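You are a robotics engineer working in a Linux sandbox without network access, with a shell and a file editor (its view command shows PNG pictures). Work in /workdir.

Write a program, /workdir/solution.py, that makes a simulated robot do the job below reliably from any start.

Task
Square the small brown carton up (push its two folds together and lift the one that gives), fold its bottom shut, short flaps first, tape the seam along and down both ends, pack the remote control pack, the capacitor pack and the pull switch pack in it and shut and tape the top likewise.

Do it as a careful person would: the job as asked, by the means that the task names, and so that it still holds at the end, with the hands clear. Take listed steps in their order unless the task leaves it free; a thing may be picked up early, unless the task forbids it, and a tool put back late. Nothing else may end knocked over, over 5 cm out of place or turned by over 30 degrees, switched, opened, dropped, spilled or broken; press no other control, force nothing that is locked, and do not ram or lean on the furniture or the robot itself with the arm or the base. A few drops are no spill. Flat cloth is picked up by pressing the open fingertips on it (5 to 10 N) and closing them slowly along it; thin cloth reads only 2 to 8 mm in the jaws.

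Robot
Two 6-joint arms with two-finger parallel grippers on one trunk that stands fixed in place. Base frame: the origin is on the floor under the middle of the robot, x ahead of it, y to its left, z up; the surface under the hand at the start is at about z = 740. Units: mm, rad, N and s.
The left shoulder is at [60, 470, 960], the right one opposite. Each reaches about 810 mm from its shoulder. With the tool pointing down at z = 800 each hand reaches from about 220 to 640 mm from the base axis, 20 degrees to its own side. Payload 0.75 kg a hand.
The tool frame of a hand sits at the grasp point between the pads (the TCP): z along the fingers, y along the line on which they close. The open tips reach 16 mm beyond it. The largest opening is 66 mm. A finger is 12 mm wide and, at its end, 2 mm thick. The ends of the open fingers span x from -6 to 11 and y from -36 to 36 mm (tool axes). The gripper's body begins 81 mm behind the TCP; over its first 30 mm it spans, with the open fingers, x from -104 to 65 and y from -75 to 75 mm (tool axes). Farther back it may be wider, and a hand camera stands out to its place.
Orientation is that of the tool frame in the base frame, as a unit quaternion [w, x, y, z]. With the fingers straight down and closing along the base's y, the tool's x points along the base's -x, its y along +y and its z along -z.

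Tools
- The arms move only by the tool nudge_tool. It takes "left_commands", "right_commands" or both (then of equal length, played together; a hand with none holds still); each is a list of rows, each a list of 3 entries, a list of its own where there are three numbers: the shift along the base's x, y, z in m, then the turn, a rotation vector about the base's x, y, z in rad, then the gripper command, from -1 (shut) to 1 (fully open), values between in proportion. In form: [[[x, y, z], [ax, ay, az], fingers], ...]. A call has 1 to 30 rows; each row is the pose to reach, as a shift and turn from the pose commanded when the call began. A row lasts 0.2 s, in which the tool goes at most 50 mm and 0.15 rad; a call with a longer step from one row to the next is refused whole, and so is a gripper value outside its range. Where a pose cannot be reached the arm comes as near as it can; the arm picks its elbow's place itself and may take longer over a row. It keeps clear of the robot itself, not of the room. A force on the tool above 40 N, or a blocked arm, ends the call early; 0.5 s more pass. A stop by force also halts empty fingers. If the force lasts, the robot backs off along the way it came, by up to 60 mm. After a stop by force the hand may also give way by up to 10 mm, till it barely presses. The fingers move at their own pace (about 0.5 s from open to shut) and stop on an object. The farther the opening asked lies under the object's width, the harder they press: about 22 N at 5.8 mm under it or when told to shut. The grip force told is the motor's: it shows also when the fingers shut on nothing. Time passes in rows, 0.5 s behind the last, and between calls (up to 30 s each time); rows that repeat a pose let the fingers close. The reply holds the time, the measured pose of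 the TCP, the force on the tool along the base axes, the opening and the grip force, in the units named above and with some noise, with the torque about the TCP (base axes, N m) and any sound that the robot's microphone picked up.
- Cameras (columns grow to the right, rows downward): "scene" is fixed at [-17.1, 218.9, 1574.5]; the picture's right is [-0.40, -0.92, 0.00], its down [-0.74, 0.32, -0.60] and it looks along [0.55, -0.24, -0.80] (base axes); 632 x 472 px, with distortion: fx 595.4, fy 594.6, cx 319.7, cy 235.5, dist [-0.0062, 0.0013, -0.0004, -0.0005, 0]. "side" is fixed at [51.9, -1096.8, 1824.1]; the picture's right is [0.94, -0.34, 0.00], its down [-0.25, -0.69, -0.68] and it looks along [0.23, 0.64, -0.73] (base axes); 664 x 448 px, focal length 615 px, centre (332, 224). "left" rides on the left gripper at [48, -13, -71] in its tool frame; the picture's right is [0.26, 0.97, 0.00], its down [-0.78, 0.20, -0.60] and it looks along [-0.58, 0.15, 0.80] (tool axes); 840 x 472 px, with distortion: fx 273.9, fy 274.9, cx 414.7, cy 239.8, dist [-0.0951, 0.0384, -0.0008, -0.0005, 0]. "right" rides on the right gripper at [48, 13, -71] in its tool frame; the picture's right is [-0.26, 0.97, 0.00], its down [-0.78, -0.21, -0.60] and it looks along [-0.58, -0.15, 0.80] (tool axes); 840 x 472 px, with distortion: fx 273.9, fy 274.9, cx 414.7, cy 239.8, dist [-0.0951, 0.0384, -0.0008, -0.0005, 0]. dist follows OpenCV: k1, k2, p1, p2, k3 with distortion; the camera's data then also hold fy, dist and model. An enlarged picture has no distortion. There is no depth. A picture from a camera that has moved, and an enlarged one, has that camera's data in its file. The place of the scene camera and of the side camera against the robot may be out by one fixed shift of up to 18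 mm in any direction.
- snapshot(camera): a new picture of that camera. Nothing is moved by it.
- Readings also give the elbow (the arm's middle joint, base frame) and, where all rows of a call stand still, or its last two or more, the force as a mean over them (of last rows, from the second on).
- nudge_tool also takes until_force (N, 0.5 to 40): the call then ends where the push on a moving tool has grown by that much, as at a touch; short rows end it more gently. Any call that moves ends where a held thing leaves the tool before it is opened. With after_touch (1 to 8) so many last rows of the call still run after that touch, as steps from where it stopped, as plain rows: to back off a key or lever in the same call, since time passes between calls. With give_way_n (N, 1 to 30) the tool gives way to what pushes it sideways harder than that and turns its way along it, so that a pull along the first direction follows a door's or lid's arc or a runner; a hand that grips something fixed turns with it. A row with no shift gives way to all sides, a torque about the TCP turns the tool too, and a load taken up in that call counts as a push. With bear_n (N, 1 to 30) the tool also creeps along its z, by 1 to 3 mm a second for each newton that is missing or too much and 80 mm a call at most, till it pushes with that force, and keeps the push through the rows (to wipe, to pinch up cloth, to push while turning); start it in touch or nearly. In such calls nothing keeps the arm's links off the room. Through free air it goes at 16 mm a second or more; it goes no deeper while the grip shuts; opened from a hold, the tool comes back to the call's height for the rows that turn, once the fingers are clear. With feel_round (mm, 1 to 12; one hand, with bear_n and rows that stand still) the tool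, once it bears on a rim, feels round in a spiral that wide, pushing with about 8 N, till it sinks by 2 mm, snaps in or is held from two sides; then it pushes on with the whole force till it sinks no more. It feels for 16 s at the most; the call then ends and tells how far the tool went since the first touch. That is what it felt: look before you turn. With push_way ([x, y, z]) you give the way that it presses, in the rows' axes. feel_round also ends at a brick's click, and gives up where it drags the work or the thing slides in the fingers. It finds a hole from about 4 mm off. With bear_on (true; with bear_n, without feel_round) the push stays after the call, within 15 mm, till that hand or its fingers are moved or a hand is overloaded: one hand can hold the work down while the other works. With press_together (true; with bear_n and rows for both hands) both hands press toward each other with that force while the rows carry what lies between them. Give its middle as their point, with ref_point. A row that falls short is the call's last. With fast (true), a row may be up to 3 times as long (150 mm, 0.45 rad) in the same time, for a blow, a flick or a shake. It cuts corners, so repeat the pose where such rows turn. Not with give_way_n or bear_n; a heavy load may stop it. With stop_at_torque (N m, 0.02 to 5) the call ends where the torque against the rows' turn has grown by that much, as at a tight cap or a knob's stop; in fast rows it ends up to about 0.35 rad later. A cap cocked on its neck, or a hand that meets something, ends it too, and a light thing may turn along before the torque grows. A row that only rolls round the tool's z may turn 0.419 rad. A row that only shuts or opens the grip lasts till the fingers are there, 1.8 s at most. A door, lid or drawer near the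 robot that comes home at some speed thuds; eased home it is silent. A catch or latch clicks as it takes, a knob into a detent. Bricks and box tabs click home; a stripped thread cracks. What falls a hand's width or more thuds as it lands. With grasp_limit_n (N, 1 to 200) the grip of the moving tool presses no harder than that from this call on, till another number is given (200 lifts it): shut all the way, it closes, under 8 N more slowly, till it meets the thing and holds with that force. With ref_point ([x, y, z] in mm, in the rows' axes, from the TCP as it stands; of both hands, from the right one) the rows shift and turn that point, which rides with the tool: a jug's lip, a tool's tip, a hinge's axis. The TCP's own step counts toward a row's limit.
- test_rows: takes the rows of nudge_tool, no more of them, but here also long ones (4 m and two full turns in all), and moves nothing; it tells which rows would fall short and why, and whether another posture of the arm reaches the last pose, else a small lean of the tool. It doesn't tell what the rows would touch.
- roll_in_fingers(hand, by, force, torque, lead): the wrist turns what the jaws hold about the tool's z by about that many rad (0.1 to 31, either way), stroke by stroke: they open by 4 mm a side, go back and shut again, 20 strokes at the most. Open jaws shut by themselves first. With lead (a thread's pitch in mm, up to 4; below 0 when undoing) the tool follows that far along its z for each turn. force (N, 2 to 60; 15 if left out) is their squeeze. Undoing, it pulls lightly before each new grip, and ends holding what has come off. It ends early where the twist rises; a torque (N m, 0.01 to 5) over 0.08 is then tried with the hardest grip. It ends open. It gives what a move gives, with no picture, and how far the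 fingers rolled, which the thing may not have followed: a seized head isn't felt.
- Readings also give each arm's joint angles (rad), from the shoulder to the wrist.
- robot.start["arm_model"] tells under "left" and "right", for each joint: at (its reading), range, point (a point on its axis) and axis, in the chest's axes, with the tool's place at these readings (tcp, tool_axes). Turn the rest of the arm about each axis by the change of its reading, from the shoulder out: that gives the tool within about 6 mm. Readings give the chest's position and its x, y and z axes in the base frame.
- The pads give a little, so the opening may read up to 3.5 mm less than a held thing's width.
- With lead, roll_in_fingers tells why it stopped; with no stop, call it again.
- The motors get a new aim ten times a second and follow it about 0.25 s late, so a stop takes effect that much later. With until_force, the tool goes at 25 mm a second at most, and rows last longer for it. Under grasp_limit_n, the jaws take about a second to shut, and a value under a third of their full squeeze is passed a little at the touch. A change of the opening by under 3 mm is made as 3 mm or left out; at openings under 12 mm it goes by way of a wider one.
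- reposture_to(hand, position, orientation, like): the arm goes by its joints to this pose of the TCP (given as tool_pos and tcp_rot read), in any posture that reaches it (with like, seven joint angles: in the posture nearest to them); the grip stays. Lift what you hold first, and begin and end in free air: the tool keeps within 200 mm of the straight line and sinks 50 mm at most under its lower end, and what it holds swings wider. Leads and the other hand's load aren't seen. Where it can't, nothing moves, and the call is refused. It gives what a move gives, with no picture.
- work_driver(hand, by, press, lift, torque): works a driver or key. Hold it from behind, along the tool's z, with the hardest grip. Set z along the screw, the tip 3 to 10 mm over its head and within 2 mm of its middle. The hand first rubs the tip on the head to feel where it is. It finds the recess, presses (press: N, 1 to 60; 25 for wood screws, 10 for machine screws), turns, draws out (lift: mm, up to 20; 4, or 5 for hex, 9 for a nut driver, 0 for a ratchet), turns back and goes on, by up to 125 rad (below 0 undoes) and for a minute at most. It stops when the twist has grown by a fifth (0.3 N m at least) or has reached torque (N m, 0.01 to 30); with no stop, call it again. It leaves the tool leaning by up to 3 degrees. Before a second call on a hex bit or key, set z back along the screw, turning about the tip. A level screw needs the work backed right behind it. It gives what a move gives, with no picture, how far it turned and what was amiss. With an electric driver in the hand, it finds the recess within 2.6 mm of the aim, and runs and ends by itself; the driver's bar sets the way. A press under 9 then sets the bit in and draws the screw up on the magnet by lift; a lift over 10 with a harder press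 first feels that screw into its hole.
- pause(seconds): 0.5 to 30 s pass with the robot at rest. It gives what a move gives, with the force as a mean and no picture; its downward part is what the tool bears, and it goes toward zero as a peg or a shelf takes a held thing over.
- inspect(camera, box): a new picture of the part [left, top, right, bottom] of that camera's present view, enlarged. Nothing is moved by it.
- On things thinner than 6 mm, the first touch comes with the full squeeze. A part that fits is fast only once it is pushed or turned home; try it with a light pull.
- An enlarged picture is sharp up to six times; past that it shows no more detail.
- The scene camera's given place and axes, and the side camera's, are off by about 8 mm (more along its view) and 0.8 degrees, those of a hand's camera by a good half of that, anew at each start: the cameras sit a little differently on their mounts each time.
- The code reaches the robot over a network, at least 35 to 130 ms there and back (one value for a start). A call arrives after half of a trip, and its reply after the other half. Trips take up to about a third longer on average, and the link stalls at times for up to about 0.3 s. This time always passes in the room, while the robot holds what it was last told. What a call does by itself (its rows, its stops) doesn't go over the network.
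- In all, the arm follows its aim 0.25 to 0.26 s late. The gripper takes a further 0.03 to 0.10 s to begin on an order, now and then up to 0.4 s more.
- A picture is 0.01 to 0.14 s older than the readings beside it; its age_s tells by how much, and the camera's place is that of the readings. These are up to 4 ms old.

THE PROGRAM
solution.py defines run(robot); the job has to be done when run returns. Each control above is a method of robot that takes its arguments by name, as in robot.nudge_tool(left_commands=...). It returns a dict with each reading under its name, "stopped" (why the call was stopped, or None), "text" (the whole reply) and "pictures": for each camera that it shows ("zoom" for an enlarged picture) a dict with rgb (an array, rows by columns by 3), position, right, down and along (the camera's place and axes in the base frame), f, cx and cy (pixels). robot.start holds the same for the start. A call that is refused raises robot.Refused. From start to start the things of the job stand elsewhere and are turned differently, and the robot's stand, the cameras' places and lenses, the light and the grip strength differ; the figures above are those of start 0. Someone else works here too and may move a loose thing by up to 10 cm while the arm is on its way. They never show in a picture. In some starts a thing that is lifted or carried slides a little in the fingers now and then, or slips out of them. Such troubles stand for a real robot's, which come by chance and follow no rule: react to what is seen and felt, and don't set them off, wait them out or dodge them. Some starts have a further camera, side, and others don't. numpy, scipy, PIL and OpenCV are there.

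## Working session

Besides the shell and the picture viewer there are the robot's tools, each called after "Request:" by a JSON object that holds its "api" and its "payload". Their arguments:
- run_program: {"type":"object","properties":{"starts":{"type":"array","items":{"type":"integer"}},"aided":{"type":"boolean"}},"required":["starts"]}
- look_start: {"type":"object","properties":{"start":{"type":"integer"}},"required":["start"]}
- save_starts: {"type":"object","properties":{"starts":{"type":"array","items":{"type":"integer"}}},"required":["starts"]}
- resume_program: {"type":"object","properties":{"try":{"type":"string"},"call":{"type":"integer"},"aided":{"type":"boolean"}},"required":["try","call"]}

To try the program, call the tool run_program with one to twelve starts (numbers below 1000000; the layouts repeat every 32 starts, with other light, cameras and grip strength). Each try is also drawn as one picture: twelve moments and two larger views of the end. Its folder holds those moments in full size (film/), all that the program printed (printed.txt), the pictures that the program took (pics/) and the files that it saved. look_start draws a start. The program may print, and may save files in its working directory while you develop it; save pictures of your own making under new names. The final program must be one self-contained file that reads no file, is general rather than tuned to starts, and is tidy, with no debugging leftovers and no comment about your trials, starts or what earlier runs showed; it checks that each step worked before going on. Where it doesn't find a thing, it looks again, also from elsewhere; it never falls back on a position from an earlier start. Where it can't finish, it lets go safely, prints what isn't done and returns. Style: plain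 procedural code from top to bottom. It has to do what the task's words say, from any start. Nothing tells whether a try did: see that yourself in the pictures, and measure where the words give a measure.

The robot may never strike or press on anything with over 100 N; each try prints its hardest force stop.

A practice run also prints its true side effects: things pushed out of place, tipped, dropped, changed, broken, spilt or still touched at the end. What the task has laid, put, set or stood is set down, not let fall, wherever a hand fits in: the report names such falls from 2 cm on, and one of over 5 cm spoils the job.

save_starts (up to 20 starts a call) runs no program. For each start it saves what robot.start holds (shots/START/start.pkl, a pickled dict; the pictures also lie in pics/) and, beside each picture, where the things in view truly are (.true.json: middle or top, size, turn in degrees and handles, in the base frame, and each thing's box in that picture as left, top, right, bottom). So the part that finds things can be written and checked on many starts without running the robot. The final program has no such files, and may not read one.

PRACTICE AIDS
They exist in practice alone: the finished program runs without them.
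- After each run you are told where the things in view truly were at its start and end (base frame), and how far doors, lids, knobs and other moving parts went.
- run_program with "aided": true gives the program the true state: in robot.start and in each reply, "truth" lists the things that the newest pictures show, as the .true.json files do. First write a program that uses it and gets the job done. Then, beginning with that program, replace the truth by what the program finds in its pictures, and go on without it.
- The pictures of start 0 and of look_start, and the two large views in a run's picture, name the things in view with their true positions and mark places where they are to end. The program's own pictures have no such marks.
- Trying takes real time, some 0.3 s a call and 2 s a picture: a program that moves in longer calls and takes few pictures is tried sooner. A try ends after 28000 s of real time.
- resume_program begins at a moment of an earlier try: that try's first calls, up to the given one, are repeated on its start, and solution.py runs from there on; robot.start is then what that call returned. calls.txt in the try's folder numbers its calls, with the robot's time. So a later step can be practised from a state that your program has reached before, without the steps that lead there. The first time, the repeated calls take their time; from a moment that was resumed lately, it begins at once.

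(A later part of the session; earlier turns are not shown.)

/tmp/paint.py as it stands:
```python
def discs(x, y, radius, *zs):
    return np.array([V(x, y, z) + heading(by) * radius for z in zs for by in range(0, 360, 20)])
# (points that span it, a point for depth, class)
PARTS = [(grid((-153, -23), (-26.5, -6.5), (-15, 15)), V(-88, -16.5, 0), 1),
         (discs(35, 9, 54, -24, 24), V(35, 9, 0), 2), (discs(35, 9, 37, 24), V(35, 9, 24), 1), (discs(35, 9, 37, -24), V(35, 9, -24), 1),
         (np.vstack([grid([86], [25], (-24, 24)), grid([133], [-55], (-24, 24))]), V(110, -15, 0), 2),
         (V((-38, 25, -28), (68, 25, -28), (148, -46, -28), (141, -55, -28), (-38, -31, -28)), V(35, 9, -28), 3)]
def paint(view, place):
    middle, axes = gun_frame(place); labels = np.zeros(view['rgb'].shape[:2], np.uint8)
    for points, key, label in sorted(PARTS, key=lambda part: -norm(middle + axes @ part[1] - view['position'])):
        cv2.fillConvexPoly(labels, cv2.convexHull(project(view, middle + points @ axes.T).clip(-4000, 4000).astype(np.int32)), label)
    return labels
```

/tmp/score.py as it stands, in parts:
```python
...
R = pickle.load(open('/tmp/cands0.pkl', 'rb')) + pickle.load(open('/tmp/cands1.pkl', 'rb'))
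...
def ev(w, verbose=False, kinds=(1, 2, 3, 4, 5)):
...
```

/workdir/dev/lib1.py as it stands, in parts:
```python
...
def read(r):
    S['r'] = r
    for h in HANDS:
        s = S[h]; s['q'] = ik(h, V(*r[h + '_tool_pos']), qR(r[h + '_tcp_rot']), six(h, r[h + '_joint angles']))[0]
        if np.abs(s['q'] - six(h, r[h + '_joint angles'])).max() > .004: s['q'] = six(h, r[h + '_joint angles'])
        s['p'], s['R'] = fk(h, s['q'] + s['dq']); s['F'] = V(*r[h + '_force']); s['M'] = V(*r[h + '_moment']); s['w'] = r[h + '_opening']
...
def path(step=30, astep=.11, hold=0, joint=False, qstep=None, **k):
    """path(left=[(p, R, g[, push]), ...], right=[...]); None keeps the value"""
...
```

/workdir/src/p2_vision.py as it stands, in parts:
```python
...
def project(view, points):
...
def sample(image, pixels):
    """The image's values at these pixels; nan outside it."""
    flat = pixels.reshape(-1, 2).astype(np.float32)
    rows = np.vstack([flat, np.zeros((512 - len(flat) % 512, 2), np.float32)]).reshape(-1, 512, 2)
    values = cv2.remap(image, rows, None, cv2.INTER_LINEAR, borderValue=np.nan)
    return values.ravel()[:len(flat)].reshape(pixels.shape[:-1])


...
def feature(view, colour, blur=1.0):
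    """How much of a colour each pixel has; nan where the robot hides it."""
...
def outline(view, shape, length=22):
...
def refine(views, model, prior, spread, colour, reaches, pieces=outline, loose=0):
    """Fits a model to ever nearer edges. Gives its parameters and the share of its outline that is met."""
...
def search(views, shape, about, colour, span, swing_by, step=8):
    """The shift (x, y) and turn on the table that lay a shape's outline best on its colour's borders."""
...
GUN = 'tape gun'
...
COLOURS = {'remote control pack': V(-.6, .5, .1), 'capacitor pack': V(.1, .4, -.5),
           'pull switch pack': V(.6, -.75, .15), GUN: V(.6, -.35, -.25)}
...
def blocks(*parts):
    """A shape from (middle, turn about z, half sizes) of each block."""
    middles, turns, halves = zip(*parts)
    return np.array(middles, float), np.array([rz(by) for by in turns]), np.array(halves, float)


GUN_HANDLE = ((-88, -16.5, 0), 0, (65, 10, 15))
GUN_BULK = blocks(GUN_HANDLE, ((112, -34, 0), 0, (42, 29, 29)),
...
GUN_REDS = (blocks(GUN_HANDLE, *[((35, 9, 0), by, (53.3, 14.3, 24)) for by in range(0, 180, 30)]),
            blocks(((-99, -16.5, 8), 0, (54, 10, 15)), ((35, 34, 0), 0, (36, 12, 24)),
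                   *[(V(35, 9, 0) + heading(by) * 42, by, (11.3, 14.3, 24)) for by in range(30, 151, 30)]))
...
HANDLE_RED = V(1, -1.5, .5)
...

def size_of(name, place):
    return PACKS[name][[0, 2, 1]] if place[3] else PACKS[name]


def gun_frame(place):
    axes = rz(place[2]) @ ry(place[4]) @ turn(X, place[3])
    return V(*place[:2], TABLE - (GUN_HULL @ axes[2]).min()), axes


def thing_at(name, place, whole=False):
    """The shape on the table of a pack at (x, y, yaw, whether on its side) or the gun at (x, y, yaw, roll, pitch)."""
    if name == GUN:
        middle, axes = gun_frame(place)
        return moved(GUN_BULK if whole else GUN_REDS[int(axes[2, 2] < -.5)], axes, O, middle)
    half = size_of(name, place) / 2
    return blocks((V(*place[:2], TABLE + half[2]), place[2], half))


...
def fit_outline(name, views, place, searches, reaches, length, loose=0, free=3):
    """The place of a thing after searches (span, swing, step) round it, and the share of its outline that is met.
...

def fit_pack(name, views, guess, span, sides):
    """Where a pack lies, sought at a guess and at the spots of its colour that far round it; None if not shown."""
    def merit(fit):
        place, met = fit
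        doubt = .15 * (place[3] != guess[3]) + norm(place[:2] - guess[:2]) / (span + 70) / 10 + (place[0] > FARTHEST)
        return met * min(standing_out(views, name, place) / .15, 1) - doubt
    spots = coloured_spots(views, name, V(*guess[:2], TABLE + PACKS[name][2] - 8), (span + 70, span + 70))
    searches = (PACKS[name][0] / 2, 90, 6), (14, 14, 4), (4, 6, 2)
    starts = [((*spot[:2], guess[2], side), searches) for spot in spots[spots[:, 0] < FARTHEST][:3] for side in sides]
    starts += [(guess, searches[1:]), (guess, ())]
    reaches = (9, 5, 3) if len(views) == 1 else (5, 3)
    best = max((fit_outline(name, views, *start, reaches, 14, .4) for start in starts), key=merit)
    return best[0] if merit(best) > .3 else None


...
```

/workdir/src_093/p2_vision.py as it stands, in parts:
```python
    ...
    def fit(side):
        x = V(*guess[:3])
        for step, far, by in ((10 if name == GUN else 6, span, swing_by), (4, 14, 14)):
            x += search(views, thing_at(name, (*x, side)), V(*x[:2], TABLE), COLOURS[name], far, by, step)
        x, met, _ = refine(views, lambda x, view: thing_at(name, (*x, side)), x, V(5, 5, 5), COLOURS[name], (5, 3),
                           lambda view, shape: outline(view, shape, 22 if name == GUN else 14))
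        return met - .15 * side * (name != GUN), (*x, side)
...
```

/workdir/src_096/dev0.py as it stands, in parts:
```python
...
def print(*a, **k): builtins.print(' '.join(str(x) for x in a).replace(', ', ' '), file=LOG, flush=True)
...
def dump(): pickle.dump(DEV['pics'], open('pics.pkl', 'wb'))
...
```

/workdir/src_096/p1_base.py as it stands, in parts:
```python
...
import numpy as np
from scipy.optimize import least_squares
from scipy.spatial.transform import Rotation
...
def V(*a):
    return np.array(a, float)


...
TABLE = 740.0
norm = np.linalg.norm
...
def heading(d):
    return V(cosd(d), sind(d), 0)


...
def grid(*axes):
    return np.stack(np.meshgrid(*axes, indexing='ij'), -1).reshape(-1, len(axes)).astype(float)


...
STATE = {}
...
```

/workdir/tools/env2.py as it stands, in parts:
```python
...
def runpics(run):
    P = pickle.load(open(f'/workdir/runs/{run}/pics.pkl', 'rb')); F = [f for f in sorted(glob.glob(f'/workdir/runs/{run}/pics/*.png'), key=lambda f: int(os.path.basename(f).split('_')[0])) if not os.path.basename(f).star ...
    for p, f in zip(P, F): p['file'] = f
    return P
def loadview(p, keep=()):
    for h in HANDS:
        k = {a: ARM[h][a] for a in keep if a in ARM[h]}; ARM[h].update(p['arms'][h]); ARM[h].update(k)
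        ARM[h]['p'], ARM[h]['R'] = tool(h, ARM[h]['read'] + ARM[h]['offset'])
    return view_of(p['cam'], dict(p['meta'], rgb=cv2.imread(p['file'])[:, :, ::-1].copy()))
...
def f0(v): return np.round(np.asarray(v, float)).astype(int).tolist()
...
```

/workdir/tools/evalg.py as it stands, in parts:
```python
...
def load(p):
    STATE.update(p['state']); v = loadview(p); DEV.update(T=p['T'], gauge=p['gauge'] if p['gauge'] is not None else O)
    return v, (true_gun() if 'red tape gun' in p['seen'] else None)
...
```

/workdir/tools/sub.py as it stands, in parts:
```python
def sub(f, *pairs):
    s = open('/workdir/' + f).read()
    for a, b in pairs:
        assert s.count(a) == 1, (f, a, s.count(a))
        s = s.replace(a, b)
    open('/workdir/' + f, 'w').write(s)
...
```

View /workdir/view/a.png

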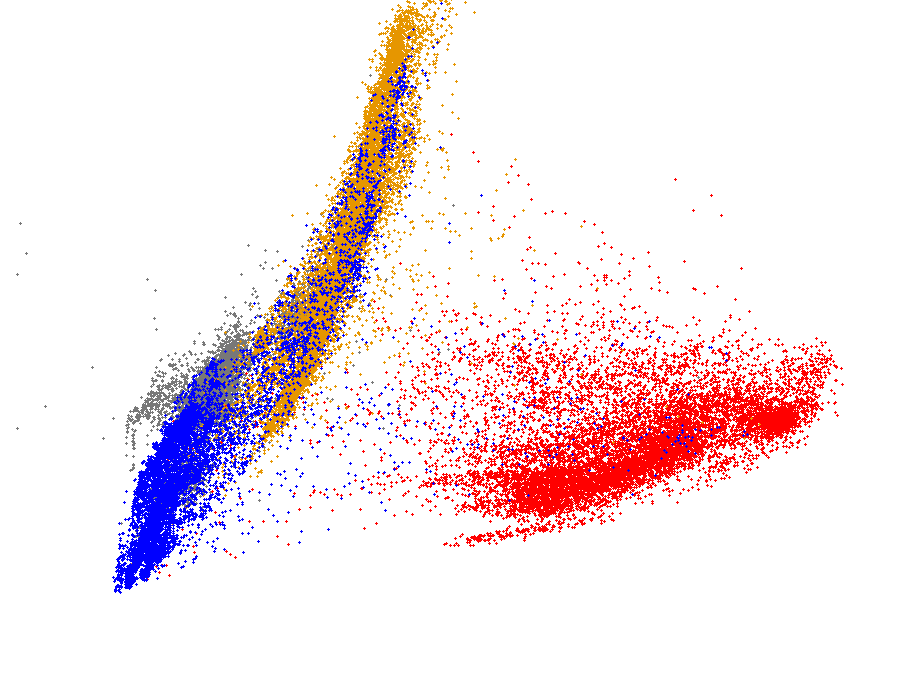

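```bash
cd /workdir; cat >> /tmp/paint.py <<'E'
def maps(view):
    def over(colour, level, gain):
        image = feature(view, colour)
        return np.nan_to_num(np.tanh(gain * (image - np.nanmedian(image[::16, ::16]) - level)))
    red = over(HANDLE_RED, .38, 8)
    return [red, np.minimum(over(V(1, -1, 0), .13, 15), -red), over(V(-1, 0, 1), .08, 8)]
E
cat > /tmp/rescore.py <<'E'
exec(open('/workdir/tools/env2.py').read()); exec(open('/tmp/paint.py').read())
sys.path.insert(0, '/tmp'); import score
G = pickle.load(open('/tmp/gungroups.pkl', 'rb'))
for r in score.R:
    g = [g for g in G if (g['run'], g['n']) == (r['run'], r['n'])][0]; M = [maps(v) for v in g['views']]
    for row in r['rows']:
        f = np.zeros(3)
        for v, m in zip(g['views'], M):
            L = paint(v, row['p']); f += [m[k][L == k + 1].sum() for k in range(3)]
        row['f'] = np.r_[row['f'][:6], f / len(M) / 3000]
    for v in g['views']: v['features'] = {}
pickle.dump(score.R[:44], open('/tmp/cands0.pkl', 'wb')); pickle.dump(score.R[44:], open('/tmp/cands1.pkl', 'wb'))
E
python3 /tmp/rescore.py; python3 - <<'E'
import sys; sys.path.insert(0, '/tmp')
from score import *
for w in ([1, 0, 0, 0,0,0,0,0,0, 1, .5, .3, -.06], [0, 0, 0, 0,0,0,0,0,0, 1, .5, .3, -.06], [.5, 0, 0, 0,0,0,0,0,0, 1, .6, .5, -.04]):
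    print(w, ev(np.array(w), True))
E
```

```text
096_start2 261 [-90.  49.] best 1.18 err 154 [92. -6.] truth 1.65 nearest 34
096_start2 291 [-90.  49.] best 1.33 err 33 [-92.  44.] truth 1.66 nearest 32
096_start2 349 [-90.  49.] best 1.37 err 31 [-93.  43.] truth 1.64 nearest 31
096_start21 302 [196.  18.] best 0.78 err 68 [180.   0.] truth 1.16 nearest 25
096_start21 477 [195.  18.] best 0.94 err 63 [180.   0.] truth 1.25 nearest 28
096_start21 455 [195.  18.] best 0.83 err 32 [188.  24.] truth 1.25 nearest 29
091_start74 553 [-182.   -3.] best 1.19 err 15 [176.   2.] truth 1.19 nearest 6
right [0.93 0.95 0.99 1.04 1.06 1.1  1.12 1.13 1.14 1.14 1.18 1.19] 
wrong [0.98 1.05 1.1  1.15 1.16 1.17 1.17 1.18 1.18 1.2  1.33 1.37]
[1, 0, 0, 0, 0, 0, 0, 0, 0, 1, 0.5, 0.3, -0.06] 7
096_start2 261 [-90.  49.] best 0.73 err 154 [90. -6.] truth 1.03 nearest 34
096_start2 291 [-90.  49.] best 0.73 err 32 [-90.  49.] truth 1.01 nearest 32
096_start2 349 [-90.  49.] best 0.78 err 31 [-93.  43.] truth 1.01 nearest 31
096_start21 302 [196.  18.] best 0.47 err 68 [180.   0.] truth 0.67 nearest 25
096_start21 477 [195.  18.] best 0.50 err 63 [180.   0.] truth 0.65 nearest 28
096_start21 455 [195.  18.] best 0.43 err 64 [180.   0.] truth 0.65 nearest 29
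right [0.37 0.42 0.43 0.46 0.48 0.5  0.56 0.56 0.56 0.58 0.61 0.63] 
wrong [0.56 0.64 0.64 0.64 0.65 0.65 0.65 0.67 0.68 0.73 0.73 0.78]
[0, 0, 0, 0, 0, 0, 0, 0, 0, 1, 0.5, 0.3, -0.06] 6
096_start2 261 [-90.  49.] best 1.04 err 154 [92. -6.] truth 1.44 nearest 34
096_start2 291 [-90.  49.] best 1.10 err 33 [-92.  44.] truth 1.42 nearest 32
096_start2 349 [-90.  49.] best 1.15 err 31 [-93.  43.] truth 1.41 nearest 31
096_start21 302 [196.  18.] best 0.60 err 68 [180.   0.] truth 0.96 nearest 25
096_start21 477 [195.  18.] best 0.73 err 63 [180.   0.] truth 0.99 nearest 28
096_start21 455 [195.  18.] best 0.55 err 64 [180.   0.] truth 0.95 nearest 29
091_start74 553 [-182.   -3.] best 0.93 err 15 [176.   2.] truth 0.96 nearest 6
right [0.72 0.75 0.8  0.8  0.9  0.93 0.94 0.96 1.   1.02 1.07 1.12] 
wrong [0.79 0.89 0.91 0.96 0.97 0.97 0.97 0.97 1.01 1.04 1.1  1.15]
[0.5, 0, 0, 0, 0, 0, 0, 0, 0, 1, 0.6, 0.5, -0.04] 7
```

```bash
cd /workdir; diff src_096/p2_vision.py src/p2_vision.py | grep '^<' | cut -c3-
```

```text
# How the gun can rest, as its axes and its middle's height: on its side plate, as it should, with that
# plate on top, and on edge: on roll and roller, on roll and handle, on roller and handle.
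GUN_RESTS = [(np.eye(3), 29), (turn(X, 180), 29), (ry(49) @ turn(X, -90), 86.4), (ry(-20) @ turn(X, -90), 49),
             (ry(-6) @ turn(X, 90), 44)]
ROLLED_OVER, HANDLE_UP = 1, 2
    axes, height = GUN_RESTS[int(place[3])]
    return V(*place[:2], TABLE + height), rz(place[2]) @ axes
    """The shape of a pack or of the gun that is on the table at (x, y, yaw, how it rests)."""
        return moved(GUN_BULK if whole else GUN_REDS[int(place[3] == ROLLED_OVER)], axes, O, middle)
def fit_outline(name, views, place, searches, reaches, length, loose=0):
    """The place of a thing after searches (span, swing, step) round it, and the share of its outline that is met."""
    x, side, colour = V(*place[:3]), place[3], COLOURS[name]
        x += search(views, thing_at(name, (*x, side)), V(*x[:2], TABLE), colour, span, swing_by, step)
    x, met, _ = refine(views, lambda x, view: thing_at(name, (*x, side)), x, V(5, 5, 5), colour, reaches, rim, loose)
    return V(*x, side), met
def fit_gun(views, guess, span, swing_by, sides):
    """Where the gun lies, sought that far round a guess; None if the views do not show it."""
    searches = (span, swing_by, 10), (min(span, 42), 14, 7), (12, 8, 4)
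    fits = [fit_outline(GUN, views, (*guess[:3], side), searches, (5, 3), 22) for side in sides]
    place, met = max(fits, key=lambda fit: fit[1])
    return place if met > .42 else None
```

```bash
cd /workdir; python3 - <<'E'
exec(open('/workdir/tools/sub.py').read())
s = open('src/p2_vision.py').read()
a = s.index('GUN_HANDLE = '); b = s.index('def size_of(')
s = s[:a] + '''def disc(x, y, radius, *heights):
    return np.array([V(x, y, z) + heading(by) * radius for z in heights for by in range(0, 360, 20)])


GUN_HANDLE = ((-88, -16.5, 0), 0, (65, 10, 15))
GUN_BULK = blocks(GUN_HANDLE, ((112, -34, 0), 0, (42, 29, 29)),
                  *[((35, 9, 0), by, (54, 23, 29)) for by in range(0, 180, 45)])
HANDLE_AND_ROLL = blocks(GUN_HANDLE, *[((35, 9, 0), by, (53.3, 14.3, 24)) for by in range(0, 180, 30)])
RED, TAPE, STEEL = 1, 2, 3
# Handle, roll, both ends of its core, the tape down to the roller, and the side plate:
# the points that span each, a point that tells which hides which, and its colour.
GUN_PARTS = [(grid((-153, -23), (-26.5, -6.5), (-15, 15)), V(-88, -16.5, 0), RED),
             (disc(35, 9, 54, -24, 24), V(35, 9, 0), TAPE),
             (disc(35, 9, 37, 26), V(35, 9, 26), RED), (disc(35, 9, 37, -24), V(35, 9, -24), RED),
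             (np.vstack([grid([86], [25], (-24, 24)), disc(139.5, -47.5, 12, -24, 24)]), V(110, -15, 0), TAPE),
             (np.c_[[(-38, 25), (68, 25), (148, -46), (141, -55), (-38, -31)], [-29] * 5], V(35, 9, -29), STEEL)]
GUN_HULL = np.vstack([points for points, _, _ in GUN_PARTS])
# How it can rest (roll, pitch): on its plate, as it should, with the plate on top, and three ways on edge.
GUN_RESTS = [(0, 0), (178, -3), (-90, 49), (-90, -20), (90, -6)]


''' + s[b:]
s = s.replace("GUN_BULK if whole else GUN_REDS[int(axes[2, 2] < -.5)]", "GUN_BULK if whole else HANDLE_AND_ROLL")
a = s.index('def fit_outline('); b = s.index('def fit_pack(')
s = s[:a] + '''def fit_outline(name, views, place, searches, reaches, length, loose=0):
    """The place of a thing after searches (span, swing, step) round it, and the share of its outline that is met."""
    def rim(view, shape):
        pieces = outline(view, shape, length)
        return tuple(part[pieces[2]] for part in pieces)

    def model(x, view=None):
        return thing_at(name, (*x, *place[3:]))
    x = V(*place[:3])
    for span, swing_by, step in searches:
        x += search(views, model(x), V(*x[:2], TABLE), COLOURS[name], span, swing_by, step)
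    x, met, _ = refine(views, model, x, V(5, 5, 5), COLOURS[name], reaches, rim, loose)
    return V(*x, *place[3:]), met


def fit_gun(views, guess, span, swing_by):
    """Where the gun lies on its plate, sought that far round a guess; None if the views do not show it so."""
    searches = (span, swing_by, 10), (min(span, 42), 14, 7), (12, 8, 4)
    place, met = fit_outline(GUN, views, (*guess[:3], 0, 0), searches, (5, 3), 22)
    return place if met > .42 else None


def gun_tones(view):
    """How much, from -1 to 1, each pixel speaks for each of the gun's colours."""
    def beyond(colour, level, gain):
        image = feature(view, colour)
        return np.nan_to_num(np.tanh(gain * (image - np.nanmedian(image[::16, ::16]) - level)))
    red = beyond(V(1, -1.5, .5), .38, 8)
    return np.array([0 * red, red, .55 * np.minimum(beyond(V(1, -1, 0), .13, 15), -red), .35 * beyond(Z - X, .08, 8)])


def fit_fallen_gun(views, guess, span):
    """The gun's place, however it rests or leans, that far round a guess; None if the views do not show it."""
    def merit(place):
        middle, axes = gun_frame(place)
        total = 0
        for view, tone in zip(views, tones):
            painted = np.zeros(tone.shape[1:], np.uint8)
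            for points, _, colour in sorted(GUN_PARTS, key=lambda p: -norm(middle + axes @ p[1] - view['position'])):
                pixels = project(view, middle + points @ axes.T).clip(-4000, 4000).round().astype(np.int32)
                cv2.fillConvexPoly(painted, cv2.convexHull(pixels), colour)
            at = np.flatnonzero(painted > 0)
            total += tone.reshape(4, -1)[painted.ravel()[at], at].sum()
        return total / len(views) / 3000

    def climbed(place, steps, trials):
        free = len(steps)
        options = dict(initial_simplex=place[:free] + np.vstack([np.zeros(free), np.diag(steps)]), maxfev=trials)
        best = minimize(lambda x: -merit((*x, *place[free:])), place[:free], method='Nelder-Mead', options=options)
        return -best.fun, V(*best.x, *place[free:])

    def roughly(place):
        middle, axes = gun_frame(place)
        handle, head = (middle + points @ axes.T + shifts[:, None] for points in marks)
        return sum(np.nan_to_num(sample(tone[RED], project(view, handle))).mean(1)
                   + np.nan_to_num(sample(tone[RED:].max(0), project(view, head))).mean(1)
                   for view, tone in zip(views, tones))
    tones, shifts, fits = [gun_tones(view) for view in views], grid(*[np.arange(-span, span + 1, 10)] * 2, [0]), []
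    marks = grid(range(-145, -40, 20), [-16.5], [0]), V((5, 9, 0), (35, 42, 0), (65, 9, 0), (35, -20, 0), (120, -30, 0))
    for rest in GUN_RESTS:
        scores = np.array([roughly((*guess[:2], yaw, *rest)) for yaw in range(0, 360, 9)])
        for _ in range(2):
            turned, at = np.unravel_index(scores.argmax(), scores.shape)
            fits.append(climbed(V(*guess[:2] + shifts[at, :2], 9 * turned, *rest), (20, 20, 10), 50))
            scores[np.arange(turned - 9, turned + 10) % 40] = -np.inf
    fits = sorted(fits, key=lambda fit: -fit[0])[:3]
    fits = [climbed(place, (6, 6, 3), 40) for _, place in fits]
    leaning = [climbed(climbed(place, (15, 15, 8, 15, 15), 120)[1], (6, 6, 3, 6, 6), 80) for _, place in fits]
    best, place = max(fits + [(.88 * value, place) for value, place in leaning], key=lambda fit: fit[0])
    return place if best > .3 else None


''' + s[b:]
open('src/p2_vision.py', 'w').write(s)
sub('src/p1_base.py', ('import least_squares', 'import least_squares, minimize'))
E
cat > tools/evalgun.py <<'E'
exec(open('/workdir/tools/env2.py').read())
import time
G = pickle.load(open('/tmp/gungroups.pkl', 'rb'))
_min = minimize; BEST = []
def minimize(*a, **k):
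    r = _min(*a, **k); BEST.append(-r.fun); return r
for g in G[int(sys.argv[1])::2]:
    t0 = time.time(); BEST.clear(); p = fit_fallen_gun(g['views'], g['guess'], 220); t = g['t']; err = -1
    if p is not None:
        m, ax = gun_frame(p); err = max(norm(m - g['gauge'] - t['centre']), norm(m + ax @ V(-93.6, -16.5, 0) - g['gauge'] - t['handles'][0]))
    print(g['run'][4:], g['n'], f0(g['true'][3:]), 'best %.2f' % max(BEST), 'err %.0f' % err, None if p is None else f0(p[3:]), '%.0fs' % (time.time() - t0), flush=True)
    for v in g['views']: v['features'] = {}
E
(python3 tools/evalgun.py 0 > /tmp/e0 & python3 tools/evalgun.py 1 > /tmp/e1; wait); cat /tmp/e0 /tmp/e1 | awk '{for(i=1;i<=NF;i++) if($i=="err") e=$(i+1); if (e>6||e<0) print; else n++} END{print n, "ok"}'; cat /tmp/e0 /tmp/e1 | grep -o 'best [0-9.]*' | sort | head -8 | xargs
```

```text
start21 477 [195, 18] best 0.83 err 10 [194, 15] 2s
start21 455 [195, 18] best 0.81 err 11 [193, 15] 3s
start74 504 [0, 0] best 1.61 err 7 [0, 0] 2s
start74 553 [-182, -3] best 0.64 err 8 [178, -3] 6s
84 ok
best 0.47 best 0.48 best 0.53 best 0.58 best 0.64 best 0.71 best 0.72 best 0.74
```

```bash
cd /workdir; cat > /tmp/fp.py <<'E'
exec(open('/workdir/tools/env2.py').read())
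_min = minimize; BEST = []
def minimize(*a, **k):
    r = _min(*a, **k); BEST.append(-r.fun); return r
runs = sorted(glob.glob('runs/09[1-6]_start*'))
for run in runs[int(sys.argv[1])::4]:
    run = run[5:]
    try: P = runpics(run)
    except Exception: continue
    R = [p for p in P if p['cam'] == 'right' and p['tag'] == 'carton' and 'things' in p['state']]
    L = [p for p in P if p['cam'] == 'left' and p['tag'] == 'carton' and 'things' in p['state']]
    s = run
    for ps, guess in ((R[2:4], V(500, -200, 0)), (R[8:10], V(350, -100, 0)), (L[4:6], V(550, -50, 0))):
        if len(ps) < 2: continue
        STATE.update(ps[-1]['state']); BEST.clear(); views = [loadview(p) for p in ps]
        p = fit_fallen_gun(views, guess, 200); s += ' | %.2f %s' % (max(BEST), None if p is None else f0(p))
    print(s, flush=True)
E
(python3 /tmp/fp.py 0 & python3 /tmp/fp.py 1; wait)
```

```text
091_start53 | 0.47 [503, -259, 14, -90, 49] | 0.26 None | 0.08 None
091_start50 | 0.09 None | 0.16 None | 0.57 [404, 120, 124, 137, -53]
091_start87 | 0.09 None | 0.33 None | 0.53 [524, 171, 317, 134, 18]
091_start80 | 0.12 None | 0.76 [168, -128, 141, 192, -68] | 0.93 [323, 144, 99, 36, -67]
092_start38 | 0.05 None | 0.27 None | 0.20 None
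092_start37 | 0.11 None | 0.03 None | 0.32 None
093_start43 | 0.09 None | 0.54 [382, -77, 254, -55, -54] | 0.79 [373, 155, 111, 106, -72]
093_start38 | 0.50 [384, -379, 262, 157, -33] | 0.12 None | 0.50 [385, 117, 119, -69, -48]
093_start51 | 0.40 [538, -180, 83, 90, -6] | 0.31 [543, -179, 80, 90, -6] | 1.49 [330, 157, 111, 17, -70]
093_start49 | 0.11 None | 0.29 None | 0.14 None
095_start103 | 0.34 [517, -60, 78, 90, -6] | 0.24 None | 0.49 [386, 132, 116, -74, -59]
095_start101 | 0.00 None | 0.00 None | 0.79 [343, 152, 125, 3, -66]
096_start13 | 0.33 [558, -398, 287, 90, -6] | 0.46 [555, -186, 86, 178, -3] | 0.79 [514, 230, 336, 123, 31]
096_start10 | 0.29 None | 0.58 [392, -128, 144, -121, -24] | 0.22 None
```

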